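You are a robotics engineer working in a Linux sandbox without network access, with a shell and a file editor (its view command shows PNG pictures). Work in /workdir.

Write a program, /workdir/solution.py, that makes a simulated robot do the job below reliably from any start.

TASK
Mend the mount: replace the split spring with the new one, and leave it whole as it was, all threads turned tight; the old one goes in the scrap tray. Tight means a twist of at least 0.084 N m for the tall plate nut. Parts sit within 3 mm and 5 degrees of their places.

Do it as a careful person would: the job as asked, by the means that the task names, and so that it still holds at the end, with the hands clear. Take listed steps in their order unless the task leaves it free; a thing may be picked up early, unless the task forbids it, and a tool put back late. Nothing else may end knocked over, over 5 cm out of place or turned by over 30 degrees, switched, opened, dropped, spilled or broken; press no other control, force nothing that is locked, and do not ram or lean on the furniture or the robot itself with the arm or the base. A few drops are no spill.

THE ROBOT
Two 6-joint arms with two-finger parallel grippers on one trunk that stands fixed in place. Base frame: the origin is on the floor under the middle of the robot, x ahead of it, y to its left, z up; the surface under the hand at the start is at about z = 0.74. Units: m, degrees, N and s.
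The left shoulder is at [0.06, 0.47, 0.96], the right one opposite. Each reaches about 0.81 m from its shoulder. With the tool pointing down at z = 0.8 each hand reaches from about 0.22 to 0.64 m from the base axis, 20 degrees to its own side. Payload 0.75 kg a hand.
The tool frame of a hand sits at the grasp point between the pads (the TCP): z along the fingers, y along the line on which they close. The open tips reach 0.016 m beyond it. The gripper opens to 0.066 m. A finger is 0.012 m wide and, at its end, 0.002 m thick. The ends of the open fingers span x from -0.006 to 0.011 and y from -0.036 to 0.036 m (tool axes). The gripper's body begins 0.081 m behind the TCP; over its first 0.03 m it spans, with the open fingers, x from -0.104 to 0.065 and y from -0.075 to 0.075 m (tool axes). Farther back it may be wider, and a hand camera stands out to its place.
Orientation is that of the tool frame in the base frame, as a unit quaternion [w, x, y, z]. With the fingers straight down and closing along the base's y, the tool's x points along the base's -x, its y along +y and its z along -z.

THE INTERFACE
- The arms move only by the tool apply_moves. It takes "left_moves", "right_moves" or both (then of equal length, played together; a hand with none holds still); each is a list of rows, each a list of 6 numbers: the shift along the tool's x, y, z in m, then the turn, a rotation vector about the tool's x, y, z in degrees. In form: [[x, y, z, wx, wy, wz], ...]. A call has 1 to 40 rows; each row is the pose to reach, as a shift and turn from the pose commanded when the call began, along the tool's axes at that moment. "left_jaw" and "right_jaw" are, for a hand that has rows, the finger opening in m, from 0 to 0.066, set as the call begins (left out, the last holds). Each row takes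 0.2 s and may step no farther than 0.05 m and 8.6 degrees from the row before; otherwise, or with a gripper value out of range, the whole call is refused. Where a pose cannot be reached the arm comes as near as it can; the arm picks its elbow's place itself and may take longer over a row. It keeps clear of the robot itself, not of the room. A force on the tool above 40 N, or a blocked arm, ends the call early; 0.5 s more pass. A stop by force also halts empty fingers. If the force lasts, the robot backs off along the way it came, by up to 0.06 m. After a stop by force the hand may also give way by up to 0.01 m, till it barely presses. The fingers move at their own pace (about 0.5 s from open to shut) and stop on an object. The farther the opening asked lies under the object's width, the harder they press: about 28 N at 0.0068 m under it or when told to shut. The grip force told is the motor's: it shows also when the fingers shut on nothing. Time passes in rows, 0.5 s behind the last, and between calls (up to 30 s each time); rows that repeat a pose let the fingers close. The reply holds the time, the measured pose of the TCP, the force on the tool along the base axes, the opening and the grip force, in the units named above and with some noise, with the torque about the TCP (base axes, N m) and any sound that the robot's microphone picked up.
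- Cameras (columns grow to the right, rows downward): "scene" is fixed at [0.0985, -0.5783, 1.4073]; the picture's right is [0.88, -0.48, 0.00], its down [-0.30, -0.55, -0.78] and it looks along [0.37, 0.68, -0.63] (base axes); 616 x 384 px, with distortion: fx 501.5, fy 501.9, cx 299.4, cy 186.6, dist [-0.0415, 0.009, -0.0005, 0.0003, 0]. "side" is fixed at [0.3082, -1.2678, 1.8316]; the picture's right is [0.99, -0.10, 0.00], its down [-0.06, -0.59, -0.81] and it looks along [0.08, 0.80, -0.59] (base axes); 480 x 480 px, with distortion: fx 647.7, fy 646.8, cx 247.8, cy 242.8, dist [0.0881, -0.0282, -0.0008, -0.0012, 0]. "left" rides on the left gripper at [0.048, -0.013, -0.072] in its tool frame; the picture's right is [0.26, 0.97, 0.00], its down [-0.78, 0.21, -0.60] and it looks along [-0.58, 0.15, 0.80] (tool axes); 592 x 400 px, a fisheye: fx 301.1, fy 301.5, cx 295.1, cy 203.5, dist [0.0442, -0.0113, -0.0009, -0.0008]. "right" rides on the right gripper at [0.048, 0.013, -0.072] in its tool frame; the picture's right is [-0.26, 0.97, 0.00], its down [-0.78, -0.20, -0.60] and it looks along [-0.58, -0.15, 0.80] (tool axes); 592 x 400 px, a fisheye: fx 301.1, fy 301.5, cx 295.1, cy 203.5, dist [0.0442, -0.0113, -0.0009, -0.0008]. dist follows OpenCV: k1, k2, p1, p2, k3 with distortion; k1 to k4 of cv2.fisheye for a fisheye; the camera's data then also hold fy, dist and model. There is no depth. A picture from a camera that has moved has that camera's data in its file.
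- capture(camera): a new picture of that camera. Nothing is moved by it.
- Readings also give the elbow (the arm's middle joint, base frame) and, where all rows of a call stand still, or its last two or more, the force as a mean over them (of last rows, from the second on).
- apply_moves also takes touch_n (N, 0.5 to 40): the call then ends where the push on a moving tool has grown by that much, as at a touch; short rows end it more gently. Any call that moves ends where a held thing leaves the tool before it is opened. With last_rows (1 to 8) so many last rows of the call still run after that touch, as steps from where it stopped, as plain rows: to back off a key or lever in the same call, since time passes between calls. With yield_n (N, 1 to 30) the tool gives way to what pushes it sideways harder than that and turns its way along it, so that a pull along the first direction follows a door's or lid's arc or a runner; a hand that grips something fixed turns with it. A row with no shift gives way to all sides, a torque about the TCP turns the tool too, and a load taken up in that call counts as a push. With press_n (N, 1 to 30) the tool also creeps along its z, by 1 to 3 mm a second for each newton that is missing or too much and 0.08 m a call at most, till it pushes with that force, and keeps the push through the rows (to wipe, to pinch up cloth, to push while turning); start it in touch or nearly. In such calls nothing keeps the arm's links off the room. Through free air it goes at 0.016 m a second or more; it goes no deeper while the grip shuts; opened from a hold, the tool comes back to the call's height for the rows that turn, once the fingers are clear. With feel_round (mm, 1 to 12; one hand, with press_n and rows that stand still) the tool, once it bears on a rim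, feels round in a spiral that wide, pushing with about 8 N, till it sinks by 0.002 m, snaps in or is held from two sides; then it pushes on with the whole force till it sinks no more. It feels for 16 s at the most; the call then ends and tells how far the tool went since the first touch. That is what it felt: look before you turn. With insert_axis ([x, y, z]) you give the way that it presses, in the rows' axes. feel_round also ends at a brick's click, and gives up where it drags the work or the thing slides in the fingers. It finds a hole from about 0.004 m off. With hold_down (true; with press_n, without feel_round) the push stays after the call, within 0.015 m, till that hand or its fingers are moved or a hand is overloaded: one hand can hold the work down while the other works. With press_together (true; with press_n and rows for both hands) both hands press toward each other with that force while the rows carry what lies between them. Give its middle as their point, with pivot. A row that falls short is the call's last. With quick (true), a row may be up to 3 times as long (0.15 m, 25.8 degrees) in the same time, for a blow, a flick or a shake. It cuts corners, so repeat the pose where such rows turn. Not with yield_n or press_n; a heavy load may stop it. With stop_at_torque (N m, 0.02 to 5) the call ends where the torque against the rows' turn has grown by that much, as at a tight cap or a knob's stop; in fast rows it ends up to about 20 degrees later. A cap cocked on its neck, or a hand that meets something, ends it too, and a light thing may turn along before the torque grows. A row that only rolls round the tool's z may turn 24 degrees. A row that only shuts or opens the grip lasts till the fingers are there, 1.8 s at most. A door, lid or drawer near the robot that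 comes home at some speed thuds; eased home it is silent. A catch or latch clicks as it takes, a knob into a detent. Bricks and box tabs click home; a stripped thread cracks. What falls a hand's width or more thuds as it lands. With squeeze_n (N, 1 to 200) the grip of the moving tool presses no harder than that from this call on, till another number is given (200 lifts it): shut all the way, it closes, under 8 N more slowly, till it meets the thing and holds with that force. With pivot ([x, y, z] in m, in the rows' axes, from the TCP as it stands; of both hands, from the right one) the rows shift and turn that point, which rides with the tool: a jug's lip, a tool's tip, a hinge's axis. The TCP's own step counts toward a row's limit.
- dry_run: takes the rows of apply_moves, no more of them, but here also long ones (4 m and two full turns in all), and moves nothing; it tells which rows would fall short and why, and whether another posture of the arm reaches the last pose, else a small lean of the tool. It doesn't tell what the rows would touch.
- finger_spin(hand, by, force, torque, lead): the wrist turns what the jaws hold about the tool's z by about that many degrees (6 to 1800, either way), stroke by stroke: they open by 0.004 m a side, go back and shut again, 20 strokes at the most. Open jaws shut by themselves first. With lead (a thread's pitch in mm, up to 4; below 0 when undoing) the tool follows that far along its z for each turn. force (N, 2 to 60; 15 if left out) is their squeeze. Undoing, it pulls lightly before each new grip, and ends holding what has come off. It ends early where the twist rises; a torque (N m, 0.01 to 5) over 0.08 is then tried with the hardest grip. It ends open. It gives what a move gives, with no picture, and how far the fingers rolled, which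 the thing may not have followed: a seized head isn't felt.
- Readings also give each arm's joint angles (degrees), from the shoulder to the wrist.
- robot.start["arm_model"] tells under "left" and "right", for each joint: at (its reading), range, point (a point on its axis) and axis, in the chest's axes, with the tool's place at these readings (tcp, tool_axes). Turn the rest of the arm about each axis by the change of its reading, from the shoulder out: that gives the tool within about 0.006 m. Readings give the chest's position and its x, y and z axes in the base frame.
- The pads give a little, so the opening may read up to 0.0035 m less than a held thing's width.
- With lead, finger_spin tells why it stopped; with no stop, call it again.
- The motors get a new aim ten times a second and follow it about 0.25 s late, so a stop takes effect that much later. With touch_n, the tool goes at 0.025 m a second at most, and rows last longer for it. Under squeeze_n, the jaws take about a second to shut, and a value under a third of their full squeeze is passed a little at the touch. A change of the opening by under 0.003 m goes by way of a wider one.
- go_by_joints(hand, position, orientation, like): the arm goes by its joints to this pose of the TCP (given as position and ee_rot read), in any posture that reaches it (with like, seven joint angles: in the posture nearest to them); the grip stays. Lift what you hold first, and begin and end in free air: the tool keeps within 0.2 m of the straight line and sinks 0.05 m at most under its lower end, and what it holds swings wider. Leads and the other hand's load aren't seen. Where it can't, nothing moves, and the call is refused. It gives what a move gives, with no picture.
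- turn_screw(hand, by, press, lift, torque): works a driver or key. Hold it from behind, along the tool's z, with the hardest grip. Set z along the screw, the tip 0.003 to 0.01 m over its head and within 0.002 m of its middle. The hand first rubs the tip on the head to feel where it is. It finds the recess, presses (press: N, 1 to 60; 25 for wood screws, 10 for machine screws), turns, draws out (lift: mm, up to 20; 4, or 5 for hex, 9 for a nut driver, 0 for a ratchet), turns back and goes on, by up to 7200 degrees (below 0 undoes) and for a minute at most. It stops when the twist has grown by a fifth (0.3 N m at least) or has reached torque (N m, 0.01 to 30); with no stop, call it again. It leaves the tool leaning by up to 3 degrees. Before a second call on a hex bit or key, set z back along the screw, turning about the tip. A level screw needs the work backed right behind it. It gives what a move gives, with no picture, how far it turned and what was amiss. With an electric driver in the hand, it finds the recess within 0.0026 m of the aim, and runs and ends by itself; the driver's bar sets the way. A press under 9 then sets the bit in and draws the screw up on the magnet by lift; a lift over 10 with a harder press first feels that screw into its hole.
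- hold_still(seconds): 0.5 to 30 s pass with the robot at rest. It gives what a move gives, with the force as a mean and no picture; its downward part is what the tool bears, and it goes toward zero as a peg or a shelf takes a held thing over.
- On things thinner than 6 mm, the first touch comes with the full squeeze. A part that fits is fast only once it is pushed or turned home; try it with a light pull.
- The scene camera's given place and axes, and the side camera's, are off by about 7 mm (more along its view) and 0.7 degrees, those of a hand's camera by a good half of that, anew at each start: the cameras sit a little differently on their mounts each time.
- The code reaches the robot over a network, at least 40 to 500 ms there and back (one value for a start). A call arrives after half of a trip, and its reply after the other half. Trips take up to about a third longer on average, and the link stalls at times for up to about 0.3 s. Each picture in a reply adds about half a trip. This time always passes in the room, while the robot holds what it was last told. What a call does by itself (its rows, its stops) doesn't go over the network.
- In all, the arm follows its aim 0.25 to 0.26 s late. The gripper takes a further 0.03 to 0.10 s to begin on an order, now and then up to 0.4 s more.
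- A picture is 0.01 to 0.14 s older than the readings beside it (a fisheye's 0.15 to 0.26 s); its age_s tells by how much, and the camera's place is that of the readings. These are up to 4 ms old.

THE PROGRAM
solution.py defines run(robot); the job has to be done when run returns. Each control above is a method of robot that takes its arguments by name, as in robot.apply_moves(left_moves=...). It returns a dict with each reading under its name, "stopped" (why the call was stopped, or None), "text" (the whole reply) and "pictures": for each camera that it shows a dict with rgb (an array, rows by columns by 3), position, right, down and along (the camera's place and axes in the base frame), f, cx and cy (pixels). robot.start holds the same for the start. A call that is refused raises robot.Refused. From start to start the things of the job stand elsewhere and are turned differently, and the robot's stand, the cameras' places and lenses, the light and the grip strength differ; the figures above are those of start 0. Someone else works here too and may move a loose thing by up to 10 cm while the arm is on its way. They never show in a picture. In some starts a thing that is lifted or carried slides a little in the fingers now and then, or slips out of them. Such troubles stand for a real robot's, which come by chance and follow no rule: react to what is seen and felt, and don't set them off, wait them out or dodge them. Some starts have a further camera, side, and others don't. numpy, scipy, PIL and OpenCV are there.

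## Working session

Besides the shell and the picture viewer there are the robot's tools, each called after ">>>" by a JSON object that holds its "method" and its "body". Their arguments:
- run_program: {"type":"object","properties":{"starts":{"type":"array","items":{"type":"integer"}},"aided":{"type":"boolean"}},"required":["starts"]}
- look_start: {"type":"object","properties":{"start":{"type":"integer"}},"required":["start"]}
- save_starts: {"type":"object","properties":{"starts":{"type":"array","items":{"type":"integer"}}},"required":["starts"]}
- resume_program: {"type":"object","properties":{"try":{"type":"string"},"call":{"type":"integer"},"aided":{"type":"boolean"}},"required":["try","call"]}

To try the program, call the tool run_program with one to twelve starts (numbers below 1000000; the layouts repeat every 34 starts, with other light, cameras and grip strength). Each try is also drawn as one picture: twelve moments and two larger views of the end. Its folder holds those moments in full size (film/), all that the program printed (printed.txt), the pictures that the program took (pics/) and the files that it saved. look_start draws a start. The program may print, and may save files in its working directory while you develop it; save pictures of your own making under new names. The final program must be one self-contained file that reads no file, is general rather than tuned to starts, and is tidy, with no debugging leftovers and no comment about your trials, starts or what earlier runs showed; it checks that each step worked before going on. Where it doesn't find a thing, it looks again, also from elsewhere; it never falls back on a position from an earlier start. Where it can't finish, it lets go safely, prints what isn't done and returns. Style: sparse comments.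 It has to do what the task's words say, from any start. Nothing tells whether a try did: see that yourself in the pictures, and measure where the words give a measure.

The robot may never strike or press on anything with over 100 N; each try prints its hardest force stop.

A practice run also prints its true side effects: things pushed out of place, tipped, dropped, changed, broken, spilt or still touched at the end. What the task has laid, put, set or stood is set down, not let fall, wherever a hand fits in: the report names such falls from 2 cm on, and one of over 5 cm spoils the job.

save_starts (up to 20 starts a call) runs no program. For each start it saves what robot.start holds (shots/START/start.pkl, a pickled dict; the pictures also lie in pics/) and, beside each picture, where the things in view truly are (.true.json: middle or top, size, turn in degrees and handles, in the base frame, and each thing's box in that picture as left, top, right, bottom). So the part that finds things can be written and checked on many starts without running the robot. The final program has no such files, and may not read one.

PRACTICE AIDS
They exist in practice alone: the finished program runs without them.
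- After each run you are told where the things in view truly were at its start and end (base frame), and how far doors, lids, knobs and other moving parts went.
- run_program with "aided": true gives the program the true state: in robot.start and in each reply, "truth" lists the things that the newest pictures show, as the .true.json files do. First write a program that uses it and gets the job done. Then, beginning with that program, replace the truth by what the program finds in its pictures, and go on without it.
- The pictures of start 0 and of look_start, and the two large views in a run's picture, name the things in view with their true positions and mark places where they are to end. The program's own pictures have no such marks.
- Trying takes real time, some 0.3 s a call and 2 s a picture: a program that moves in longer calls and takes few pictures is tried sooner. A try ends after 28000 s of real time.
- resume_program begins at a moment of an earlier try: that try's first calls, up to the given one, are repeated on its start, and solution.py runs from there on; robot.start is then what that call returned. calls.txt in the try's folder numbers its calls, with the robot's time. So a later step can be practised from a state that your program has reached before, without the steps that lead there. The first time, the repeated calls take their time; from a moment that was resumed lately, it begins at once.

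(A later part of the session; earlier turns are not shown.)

>>> {"method": "run_program", "body": {"starts": [36,41,48,59,67,45,46,49,54,53,47,55]}}

```text
start 36: the program ran to its end; ended at 1168 s after 534 calls; force stops 0; side effects: none; picture: runs/017_start36/film.png
truly, at the start (base frame, m): spring middle [0.49, -0.17, 0.763], turned -90.0 degrees; thick clamp plate middle [0.395, 0.116, 0.806], turned -90.0 degrees; thick clamp plate middle [0.395, 0.024, 0.806], turned -90.0 degrees; tall plate nut middle [0.375, 0.116, 0.814], turned -90.0 degrees; tall plate nut middle [0.415, 0.116, 0.814], turned -90.0 degrees; tall plate nut middle [0.375, 0.024, 0.814], turned -90.0 degrees; tall plate nut middle [0.415, 0.024, 0.814], turned -90.0 degrees; split spring middle [0.395, 0.07, 0.8], turned -90.0 degrees; scrap top [0.37, 0.32, 0.755], turned -90.0 degrees; rocker spring mount middle [0.395, 0.07, 0.784], turned -90.0 degrees; scrap tray middle [0.37, 0.32, 0.765], turned -90.0 degrees; spring job board middle [0.41, 0.07, 0.75], turned -90.0 degrees; spring leaflet middle [0.734, 0.13, 0.873], turned -98.0 degrees
truly, at the end (base frame, m): spring middle [0.389, 0.076, 0.8], turned -92.0 degrees; thick clamp plate middle [0.391, 0.122, 0.806], turned -92.0 degrees; thick clamp plate middle [0.388, 0.03, 0.806], turned -92.0 degrees; tall plate nut middle [0.253, 0.082, 0.756], turned -31.0 degrees; tall plate nut middle [0.283, 0.064, 0.756], turned -30.0 degrees; tall plate nut middle [0.367, 0.03, 0.814], turned 60.0 degrees; tall plate nut middle [0.254, 0.124, 0.756], turned -91.0 degrees; split spring middle [0.371, 0.321, 0.758], turned -90.0 degrees; scrap top [0.37, 0.32, 0.755], turned -90.0 degrees; scrap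 tray middle [0.37, 0.32, 0.765], turned -90.0 degrees; rocker spring mount middle [0.389, 0.075, 0.784], turned -92.0 degrees; spring job board middle [0.41, 0.07, 0.75], turned -90.0 degrees
INJECT tray [ -9. 259.   0.] 289
INJECT drop split spring [  1.  72. 108.] 304
injected
INJECT drop new spring [  6. -29. 104.] 348
injected
done 534 1167.9

start 41: the program ran to its end; ended at 685 s after 262 calls; force stops 0; side effects: none; picture: runs/017_start41/film.png
truly, at the start (base frame, m): spring middle [0.54, -0.17, 0.763], turned -90.0 degrees; thick clamp plate middle [0.445, 0.116, 0.806], turned -90.0 degrees; thick clamp plate middle [0.445, 0.024, 0.806], turned -90.0 degrees; tall plate nut middle [0.425, 0.116, 0.814], turned -90.0 degrees; tall plate nut middle [0.465, 0.116, 0.814], turned -90.0 degrees; tall plate nut middle [0.425, 0.024, 0.814], turned -90.0 degrees; tall plate nut middle [0.465, 0.024, 0.814], turned -90.0 degrees; split spring middle [0.445, 0.07, 0.8], turned -90.0 degrees; scrap top [0.42, 0.32, 0.755], turned -90.0 degrees; rocker spring mount middle [0.445, 0.07, 0.784], turned -90.0 degrees; scrap tray middle [0.42, 0.32, 0.765], turned -90.0 degrees; spring job board middle [0.46, 0.07, 0.75], turned -90.0 degrees
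truly, at the end (base frame, m): spring middle [0.54, -0.17, 0.763], turned -90.0 degrees; thick clamp plate middle [0.422, 0.136, 0.806], turned -89.0 degrees; thick clamp plate middle [0.387, 0.086, 0.796], turned -89.0 degrees; tall plate nut middle [0.316, 0.161, 0.756], turned -90.0 degrees; tall plate nut middle [0.312, 0.041, 0.756], turned -91.0 degrees; tall plate nut middle [0.314, 0.121, 0.756], turned -31.0 degrees; tall plate nut middle [0.315, 0.08, 0.756], turned -31.0 degrees; split spring middle [0.423, 0.089, 0.8], turned -89.0 degrees; scrap top [0.42, 0.32, 0.755], turned -90.0 degrees; scrap tray middle [0.42, 0.32, 0.765], turned -90.0 degrees; rocker spring mount middle [0.423, 0.09, 0.784], turned -89.0 degrees; spring job board middle [0.46, 0.07, 0.75], turned -90.0 degrees
INJECT drop plate [-33.   7. 105.] 248
injected
Stopped: the plate was not found. Not done: taking off a plate; taking off a plate; scrapping the split spring; fitting the new spring; fitting a plate; fitting a plate; screwing on a nut.
done 262 684.6

start 48: the program ran to its end; ended at 860 s after 429 calls; force stops 0; side effects: none; picture: runs/017_start48/film.png
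truly, at the start (base frame, m): spring middle [0.49, -0.22, 0.763], turned -90.0 degrees; thick clamp plate middle [0.395, 0.066, 0.806], turned -90.0 degrees; thick clamp plate middle [0.395, -0.026, 0.806], turned -90.0 degrees; tall plate nut middle [0.375, 0.066, 0.814], turned -90.0 degrees; tall plate nut middle [0.415, 0.066, 0.814], turned -90.0 degrees; tall plate nut middle [0.375, -0.026, 0.814], turned -90.0 degrees; tall plate nut middle [0.415, -0.026, 0.814], turned -90.0 degrees; split spring middle [0.395, 0.02, 0.8], turned -90.0 degrees; scrap top [0.37, 0.27, 0.755], turned -90.0 degrees; rocker spring mount middle [0.395, 0.02, 0.784], turned -90.0 degrees; scrap tray middle [0.37, 0.27, 0.765], turned -90.0 degrees; spring job board middle [0.41, 0.02, 0.75], turned -90.0 degrees; spring leaflet middle [0.704, 0.102, 0.873], turned -88.0 degrees
truly, at the end (base frame, m): spring middle [0.49, -0.22, 0.763], turned -90.0 degrees; thick clamp plate middle [0.262, 0.225, 0.754], turned -1.0 degrees; thick clamp plate middle [0.28, 0.141, 0.754], turned -2.0 degrees; tall plate nut middle [0.286, 0.051, 0.756], turned -30.0 degrees; tall plate nut middle [0.255, 0.04, 0.756], turned -29.0 degrees; tall plate nut middle [0.285, -0.009, 0.756], turned -151.0 degrees; tall plate nut middle [0.254, -0.03, 0.756], turned -151.0 degrees; split spring middle [0.371, 0.268, 0.758], turned -90.0 degrees; scrap top [0.37, 0.27, 0.755], turned -90.0 degrees; scrap tray middle [0.37, 0.27, 0.765], turned -90.0 degrees; rocker spring mount middle [0.394, 0.02, 0.784], turned -90.0 degrees; spring job board middle [0.41, 0.02, 0.75], turned -90.0 degrees
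INJECT mount [ 29. -27.   0.] 10 221
INJECT drop plate [-106.  173.  104.] 267
injected
INJECT drop split spring [ -9. 114. 108.] 308
injected
INJECT tray [-72. 225.   0.] 311
INJECT moved new spring [  79. -249.    9.] [   5. -190.    9.] 341
Stopped: the new spring could not be gripped. Not done: fitting the new spring; fitting a plate; fitting a plate; screwing on a nut.
done 429 860.2

start 59: the program ran to its end; ended at 1051 s after 499 calls; force stops 0; side effects: none; picture: runs/017_start59/film.png
truly, at the start (base frame, m): spring middle [0.54, -0.12, 0.763], turned -90.0 degrees; thick clamp plate middle [0.445, 0.166, 0.806], turned -90.0 degrees; thick clamp plate middle [0.445, 0.074, 0.806], turned -90.0 degrees; tall plate nut middle [0.425, 0.166, 0.814], turned -90.0 degrees; tall plate nut middle [0.465, 0.166, 0.814], turned -90.0 degrees; tall plate nut middle [0.425, 0.074, 0.814], turned -90.0 degrees; tall plate nut middle [0.465, 0.074, 0.814], turned -90.0 degrees; split spring middle [0.445, 0.12, 0.8], turned -90.0 degrees; scrap top [0.42, 0.37, 0.755], turned -90.0 degrees; scrap tray middle [0.42, 0.37, 0.765], turned -90.0 degrees; rocker spring mount middle [0.445, 0.12, 0.784], turned -90.0 degrees; spring job board middle [0.46, 0.12, 0.75], turned -90.0 degrees
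truly, at the end (base frame, m): spring middle [0.442, 0.123, 0.8], turned -91.0 degrees; thick clamp plate middle [0.443, 0.168, 0.806], turned -91.0 degrees; thick clamp plate middle [0.441, 0.077, 0.806], turned -91.0 degrees; tall plate nut middle [0.305, 0.132, 0.756], turned -30.0 degrees; tall plate nut middle [0.342, 0.113, 0.756], turned -29.0 degrees; tall plate nut middle [0.421, 0.077, 0.814], turned 67.0 degrees; tall plate nut middle [0.321, 0.182, 0.756], turned -30.0 degrees; split spring middle [0.421, 0.37, 0.758], turned -89.0 degrees; scrap top [0.42, 0.37, 0.755], turned -90.0 degrees; scrap tray middle [0.42, 0.37, 0.765], turned -90.0 degrees; rocker spring mount middle [0.441, 0.123, 0.784], turned -91.0 degrees; spring job board middle [0.46, 0.12, 0.75], turned -90.0 degrees
INJECT drop plate [-91. 150. 108.] 253
injected
INJECT moved plate [-115.  121.   -0.] [-92. 148.  -0.] 366
done 499 1050.9

start 67: the program ran to its end; ended at 659 s after 334 calls; force stops 16, the hardest at 49 N; side effects: none; picture: runs/017_start67/film.png
truly, at the start (base frame, m): spring middle [0.49, -0.12, 0.763], turned -90.0 degrees; thick clamp plate middle [0.395, 0.166, 0.806], turned -90.0 degrees; thick clamp plate middle [0.395, 0.074, 0.806], turned -90.0 degrees; tall plate nut middle [0.375, 0.166, 0.814], turned -90.0 degrees; tall plate nut middle [0.415, 0.166, 0.814], turned -90.0 degrees; tall plate nut middle [0.375, 0.074, 0.814], turned -90.0 degrees; tall plate nut middle [0.415, 0.074, 0.814], turned -90.0 degrees; split spring middle [0.395, 0.12, 0.8], turned -90.0 degrees; scrap top [0.37, 0.37, 0.755], turned -90.0 degrees; rocker spring mount middle [0.395, 0.12, 0.784], turned -90.0 degrees; spring job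 board middle [0.41, 0.12, 0.75], turned -90.0 degrees; scrap tray middle [0.37, 0.37, 0.765], turned -90.0 degrees; spring leaflet middle [0.741, 0.091, 0.873], turned -93.0 degrees
truly, at the end (base frame, m): spring middle [0.49, -0.12, 0.763], turned -90.0 degrees; thick clamp plate middle [0.394, 0.168, 0.806], turned -90.0 degrees; thick clamp plate middle [0.276, 0.175, 0.76], turned -126.0 degrees; tall plate nut middle [0.255, 0.172, 0.756], turned -32.0 degrees; tall plate nut middle [0.29, 0.188, 0.756], turned -31.0 degrees; tall plate nut middle [0.284, 0.151, 0.756], turned -31.0 degrees; tall plate nut middle [0.271, 0.121, 0.756], turned -30.0 degrees; split spring middle [0.394, 0.122, 0.8], turned -90.0 degrees; scrap top [0.37, 0.37, 0.755], turned -90.0 degrees; scrap tray middle [0.37, 0.37, 0.765], turned -90.0 degrees; rocker spring mount middle [0.394, 0.123, 0.784], turned -90.0 degrees; spring job board middle [0.41, 0.119, 0.75], turned -90.0 degrees
INJECT drop plate [-65.  46. 107.] 226
injected
Stopped: the plate could not be gripped. Not done: taking off a plate; taking off a plate; scrapping the split spring; fitting the new spring; fitting a plate; fitting a plate; screwing on a nut.
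done 334 658.6

start 45: the program ran to its end; ended at 1007 s after 411 calls; force stops 1, the hardest at 46 N; side effects: none; picture: runs/017_start45/film.png
truly, at the start (base frame, m): spring middle [0.54, -0.22, 0.763], turned -90.0 degrees; thick clamp plate middle [0.445, 0.066, 0.806], turned -90.0 degrees; thick clamp plate middle [0.445, -0.026, 0.806], turned -90.0 degrees; tall plate nut middle [0.425, 0.066, 0.814], turned -90.0 degrees; tall plate nut middle [0.465, 0.066, 0.814], turned -90.0 degrees; tall plate nut middle [0.425, -0.026, 0.814], turned -90.0 degrees; tall plate nut middle [0.465, -0.026, 0.814], turned -90.0 degrees; split spring middle [0.445, 0.02, 0.8], turned -90.0 degrees; scrap top [0.42, 0.27, 0.755], turned -90.0 degrees; scrap tray middle [0.42, 0.27, 0.765], turned -90.0 degrees; rocker spring mount middle [0.445, 0.02, 0.784], turned -90.0 degrees; spring job board middle [0.46, 0.02, 0.75], turned -90.0 degrees; spring leaflet middle [0.766, -0.032, 0.873], turned -86.0 degrees
truly, at the end (base frame, m): spring middle [0.43, 0.004, 0.8], turned -90.0 degrees; thick clamp plate middle [0.324, 0.152, 0.754], turned -91.0 degrees; thick clamp plate middle [0.419, -0.07, 0.781], turned 177.0 degrees; tall plate nut middle [0.32, 0.05, 0.756], turned -31.0 degrees; tall plate nut middle [0.32, 0.091, 0.756], turned -31.0 degrees; tall plate nut middle [0.318, -0.028, 0.756], turned -150.0 degrees; tall plate nut middle [0.319, 0.012, 0.756], turned -150.0 degrees; split spring middle [0.381, 0.241, 0.771], turned -91.0 degrees; scrap top [0.422, 0.269, 0.755], turned -90.0 degrees; scrap tray middle [0.422, 0.269, 0.765], turned -90.0 degrees; rocker spring mount middle [0.43, 0.003, 0.784], turned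 -91.0 degrees; spring job board middle [0.46, 0.02, 0.75], turned -90.0 degrees
INJECT tray [-57. 235.   0.] 301
INJECT drop split spring [-32. 146. 109.] 315
injected
INJECT drop plate [-33. -76.  97.] 397
injected
Stopped: the plate was not found. Not done: fitting a plate; fitting a plate; screwing on a nut.
done 411 1007.1

start 46: the program ran to its end; ended at 803 s after 383 calls; force stops 3, the hardest at 49 N; side effects: sp mount was pushed out of place; picture: runs/017_start46/film.png
truly, at the start (base frame, m): spring middle [0.54, -0.22, 0.763], turned -90.0 degrees; thick clamp plate middle [0.445, 0.066, 0.806], turned -90.0 degrees; thick clamp plate middle [0.445, -0.026, 0.806], turned -90.0 degrees; tall plate nut middle [0.425, 0.066, 0.814], turned -90.0 degrees; tall plate nut middle [0.465, 0.066, 0.814], turned -90.0 degrees; tall plate nut middle [0.425, -0.026, 0.814], turned -90.0 degrees; tall plate nut middle [0.465, -0.026, 0.814], turned -90.0 degrees; split spring middle [0.445, 0.02, 0.8], turned -90.0 degrees; scrap top [0.42, 0.27, 0.755], turned -90.0 degrees; rocker spring mount middle [0.445, 0.02, 0.784], turned -90.0 degrees; spring job board middle [0.46, 0.02, 0.75], turned -90.0 degrees; scrap tray middle [0.42, 0.27, 0.765], turned -90.0 degrees
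truly, at the end (base frame, m): spring middle [0.54, -0.22, 0.763], turned -90.0 degrees; thick clamp plate middle [0.357, 0.162, 0.754], turned -88.0 degrees; thick clamp plate middle [0.303, -0.179, 0.754], turned -1.0 degrees; tall plate nut middle [0.306, 0.164, 0.756], turned -73.0 degrees; tall plate nut middle [0.329, 0.192, 0.756], turned -29.0 degrees; tall plate nut middle [0.294, -0.113, 0.756], turned -82.0 degrees; tall plate nut middle [0.333, -0.119, 0.756], turned -92.0 degrees; split spring middle [0.382, 0.022, 0.8], turned -87.0 degrees; scrap top [0.414, 0.261, 0.755], turned -88.0 degrees; scrap tray middle [0.414, 0.261, 0.765], turned -88.0 degrees; rocker spring mount middle [0.381, 0.022, 0.784], turned -87.0 degrees; spring job board middle [0.46, 0.02, 0.75], turned -90.0 degrees
INJECT drop plate [ -60. -144.  107.] 253
injected
INJECT drop plate [-34. 151. 106.] 302
injected
Stopped: the plate could not be gripped. Not done: taking off a plate; scrapping the split spring; fitting the new spring; fitting a plate; fitting a plate; screwing on a nut.
done 383 802.5

start 49: the program ran to its end; ended at 729 s after 290 calls; force stops 0; side effects: none; picture: runs/017_start49/film.png
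truly, at the start (base frame, m): spring middle [0.54, -0.22, 0.763], turned -90.0 degrees; thick clamp plate middle [0.445, 0.066, 0.806], turned -90.0 degrees; thick clamp plate middle [0.445, -0.026, 0.806], turned -90.0 degrees; tall plate nut middle [0.425, 0.066, 0.814], turned -90.0 degrees; tall plate nut middle [0.465, 0.066, 0.814], turned -90.0 degrees; tall plate nut middle [0.425, -0.026, 0.814], turned -90.0 degrees; tall plate nut middle [0.465, -0.026, 0.814], turned -90.0 degrees; split spring middle [0.445, 0.02, 0.8], turned -90.0 degrees; scrap top [0.42, 0.27, 0.755], turned -90.0 degrees; scrap tray middle [0.42, 0.27, 0.765], turned -90.0 degrees; rocker spring mount middle [0.445, 0.02, 0.784], turned -90.0 degrees; spring job board middle [0.46, 0.02, 0.75], turned -90.0 degrees
truly, at the end (base frame, m): spring middle [0.54, -0.22, 0.763], turned -90.0 degrees; thick clamp plate middle [0.42, 0.05, 0.806], turned -89.0 degrees; thick clamp plate middle [0.384, 0.011, 0.797], turned -77.0 degrees; tall plate nut middle [0.314, 0.052, 0.756], turned -30.0 degrees; tall plate nut middle [0.312, 0.094, 0.756], turned -29.0 degrees; tall plate nut middle [0.313, -0.027, 0.756], turned -150.0 degrees; tall plate nut middle [0.314, 0.011, 0.756], turned -150.0 degrees; split spring middle [0.421, 0.004, 0.8], turned -89.0 degrees; scrap top [0.42, 0.27, 0.755], turned -90.0 degrees; scrap tray middle [0.42, 0.27, 0.765], turned -90.0 degrees; rocker spring mount middle [0.42, 0.005, 0.784], turned -89.0 degrees; spring job board middle [0.46, 0.02, 0.75], turned -90.0 degrees
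INJECT mount [ 10. -67.   0.] 11 253
INJECT drop plate [-29.   7. 106.] 276
injected
Stopped: the plate was not found. Not done: taking off a plate; taking off a plate; scrapping the split spring; fitting the new spring; fitting a plate; fitting a plate; screwing on a nut.
done 290 728.6

start 54: the program ran to its end; ended at 1038 s after 512 calls; force stops 1, the hardest at 41 N; side effects: none; picture: runs/017_start54/film.png
truly, at the start (base frame, m): spring middle [0.49, -0.17, 0.763], turned -90.0 degrees; thick clamp plate middle [0.395, 0.116, 0.806], turned -90.0 degrees; thick clamp plate middle [0.395, 0.024, 0.806], turned -90.0 degrees; tall plate nut middle [0.375, 0.116, 0.814], turned -90.0 degrees; tall plate nut middle [0.415, 0.116, 0.814], turned -90.0 degrees; tall plate nut middle [0.375, 0.024, 0.814], turned -90.0 degrees; tall plate nut middle [0.415, 0.024, 0.814], turned -90.0 degrees; split spring middle [0.395, 0.07, 0.8], turned -90.0 degrees; scrap top [0.37, 0.32, 0.755], turned -90.0 degrees; rocker spring mount middle [0.395, 0.07, 0.784], turned -90.0 degrees; spring job board middle [0.41, 0.07, 0.75], turned -90.0 degrees; scrap tray middle [0.37, 0.32, 0.765], turned -90.0 degrees
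truly, at the end (base frame, m): spring middle [0.393, 0.073, 0.8], turned -92.0 degrees; thick clamp plate middle [0.394, 0.118, 0.806], turned -91.0 degrees; thick clamp plate middle [0.392, 0.026, 0.806], turned -92.0 degrees; tall plate nut middle [0.255, 0.122, 0.756], turned -30.0 degrees; tall plate nut middle [0.285, 0.143, 0.756], turned -30.0 degrees; tall plate nut middle [0.371, 0.027, 0.814], turned 55.0 degrees; tall plate nut middle [0.27, 0.073, 0.756], turned -30.0 degrees; split spring middle [0.374, 0.326, 0.758], turned -89.0 degrees; scrap top [0.375, 0.322, 0.755], turned -89.0 degrees; scrap tray middle [0.375, 0.322, 0.765], turned -89.0 degrees; rocker spring mount middle [0.392, 0.073, 0.784], turned -91.0 degrees; spring job board middle [0.41, 0.07, 0.75], turned -90.0 degrees
the plate slipped out of the fingers
INJECT moved new spring [  95. -240.    9.] [  83. -272.    9.] 317
done 512 1037.5

start 53: the program ran to its end; ended at 1075 s after 499 calls; force stops 0; side effects: none; picture: runs/017_start53/film.png
truly, at the start (base frame, m): spring middle [0.49, -0.22, 0.763], turned -90.0 degrees; thick clamp plate middle [0.395, 0.066, 0.806], turned -90.0 degrees; thick clamp plate middle [0.395, -0.026, 0.806], turned -90.0 degrees; tall plate nut middle [0.375, 0.066, 0.814], turned -90.0 degrees; tall plate nut middle [0.415, 0.066, 0.814], turned -90.0 degrees; tall plate nut middle [0.375, -0.026, 0.814], turned -90.0 degrees; tall plate nut middle [0.415, -0.026, 0.814], turned -90.0 degrees; split spring middle [0.395, 0.02, 0.8], turned -90.0 degrees; scrap top [0.37, 0.27, 0.755], turned -90.0 degrees; rocker spring mount middle [0.395, 0.02, 0.784], turned -90.0 degrees; spring job board middle [0.41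, 0.02, 0.75], turned -90.0 degrees; scrap tray middle [0.37, 0.27, 0.765], turned -90.0 degrees
truly, at the end (base frame, m): spring middle [0.393, 0.017, 0.8], turned -90.0 degrees; thick clamp plate middle [0.393, 0.062, 0.806], turned -90.0 degrees; thick clamp plate middle [0.392, -0.029, 0.806], turned -90.0 degrees; tall plate nut middle [0.285, 0.052, 0.756], turned -30.0 degrees; tall plate nut middle [0.264, 0.022, 0.756], turned -30.0 degrees; tall plate nut middle [0.372, -0.03, 0.814], turned -5.0 degrees; tall plate nut middle [0.256, -0.021, 0.756], turned -151.0 degrees; split spring middle [0.37, 0.267, 0.758], turned -90.0 degrees; scrap top [0.37, 0.27, 0.755], turned -90.0 degrees; scrap tray middle [0.37, 0.27, 0.765], turned -90.0 degrees; rocker spring mount middle [0.392, 0.016, 0.784], turned -90.0 degrees; spring job board middle [0.41, 0.02, 0.75], turned -90.0 degrees
INJECT mount [21. 44.  0.] 1 178
INJECT drop plate [-66.  89. 104.] 279
injected
INJECT moved new spring [  92. -241.    9.] [  62. -185.    9.] 328
done 499 1074.8

start 47: the program ran to its end; ended at 694 s after 260 calls; force stops 0; side effects: none; picture: runs/017_start47/film.png
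truly, at the start (base frame, m): spring middle [0.54, -0.17, 0.763], turned -90.0 degrees; thick clamp plate middle [0.445, 0.116, 0.806], turned -90.0 degrees; thick clamp plate middle [0.445, 0.024, 0.806], turned -90.0 degrees; tall plate nut middle [0.425, 0.116, 0.814], turned -90.0 degrees; tall plate nut middle [0.465, 0.116, 0.814], turned -90.0 degrees; tall plate nut middle [0.425, 0.024, 0.814], turned -90.0 degrees; tall plate nut middle [0.465, 0.024, 0.814], turned -90.0 degrees; split spring middle [0.445, 0.07, 0.8], turned -90.0 degrees; scrap top [0.42, 0.32, 0.755], turned -90.0 degrees; rocker spring mount middle [0.445, 0.07, 0.784], turned -90.0 degrees; scrap tray middle [0.42, 0.32, 0.765], turned -90.0 degrees; spring job board middle [0.46, 0.07, 0.75], turned -90.0 degrees
truly, at the end (base frame, m): spring middle [0.54, -0.17, 0.763], turned -90.0 degrees; thick clamp plate middle [0.424, 0.135, 0.806], turned -89.0 degrees; thick clamp plate middle [0.411, 0.063, 0.806], turned -79.0 degrees; tall plate nut middle [0.313, 0.161, 0.756], turned -30.0 degrees; tall plate nut middle [0.314, 0.039, 0.756], turned -90.0 degrees; tall plate nut middle [0.316, 0.119, 0.756], turned -30.0 degrees; tall plate nut middle [0.316, 0.078, 0.756], turned -30.0 degrees; split spring middle [0.425, 0.089, 0.8], turned -89.0 degrees; scrap top [0.42, 0.32, 0.755], turned -90.0 degrees; scrap tray middle [0.42, 0.32, 0.765], turned -90.0 degrees; rocker spring mount middle [0.424, 0.089, 0.784], turned -89.0 degrees; spring job board middle [0.46, 0.07, 0.75], turned -90.0 degrees
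INJECT drop plate [-13. -27. 104.] 246
injected
Stopped: the plate was not found. Not done: taking off a plate; taking off a plate; scrapping the split spring; fitting the new spring; fitting a plate; fitting a plate; screwing on a nut.
done 260 693.5

start 55: the program ran to its end; ended at 781 s after 431 calls; force stops 15, the hardest at 48 N; side effects: none; picture: runs/017_start55/film.png
truly, at the start (base frame, m): spring middle [0.54, -0.22, 0.763], turned -90.0 degrees; thick clamp plate middle [0.445, 0.066, 0.806], turned -90.0 degrees; thick clamp plate middle [0.445, -0.026, 0.806], turned -90.0 degrees; tall plate nut middle [0.425, 0.066, 0.814], turned -90.0 degrees; tall plate nut middle [0.465, 0.066, 0.814], turned -90.0 degrees; tall plate nut middle [0.425, -0.026, 0.814], turned -90.0 degrees; tall plate nut middle [0.465, -0.026, 0.814], turned -90.0 degrees; split spring middle [0.445, 0.02, 0.8], turned -90.0 degrees; scrap top [0.42, 0.27, 0.755], turned -90.0 degrees; rocker spring mount middle [0.445, 0.02, 0.784], turned -90.0 degrees; spring job board middle [0.46, 0.02, 0.75], turned -90.0 degrees; scrap tray middle [0.42, 0.27, 0.765], turned -90.0 degrees
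truly, at the end (base frame, m): spring middle [0.54, -0.22, 0.763], turned -90.0 degrees; thick clamp plate middle [0.343, 0.125, 0.754], turned -90.0 degrees; thick clamp plate middle [0.313, -0.149, 0.754], turned -2.0 degrees; tall plate nut middle [0.31, 0.029, 0.756], turned -92.0 degrees; tall plate nut middle [0.313, 0.067, 0.756], turned -31.0 degrees; tall plate nut middle [0.315, -0.03, 0.756], turned -152.0 degrees; tall plate nut middle [0.311, -0.069, 0.756], turned -152.0 degrees; split spring middle [0.424, -0.004, 0.8], turned -90.0 degrees; scrap top [0.42, 0.27, 0.755], turned -90.0 degrees; scrap tray middle [0.42, 0.27, 0.765], turned -90.0 degrees; rocker spring mount middle [0.423, -0.003, 0.784], turned -90.0 degrees; spring job board middle [0.461, 0.019, 0.75], turned -90.0 degrees
INJECT mount [34. 71.  0.] -11 22
INJECT drop plate [-82. 123. 108.] 323
injected
Stopped: the plate could not be gripped. Not done: taking off a plate; scrapping the split spring; fitting the new spring; fitting a plate; fitting a plate; screwing on a nut.
done 431 781.1
```

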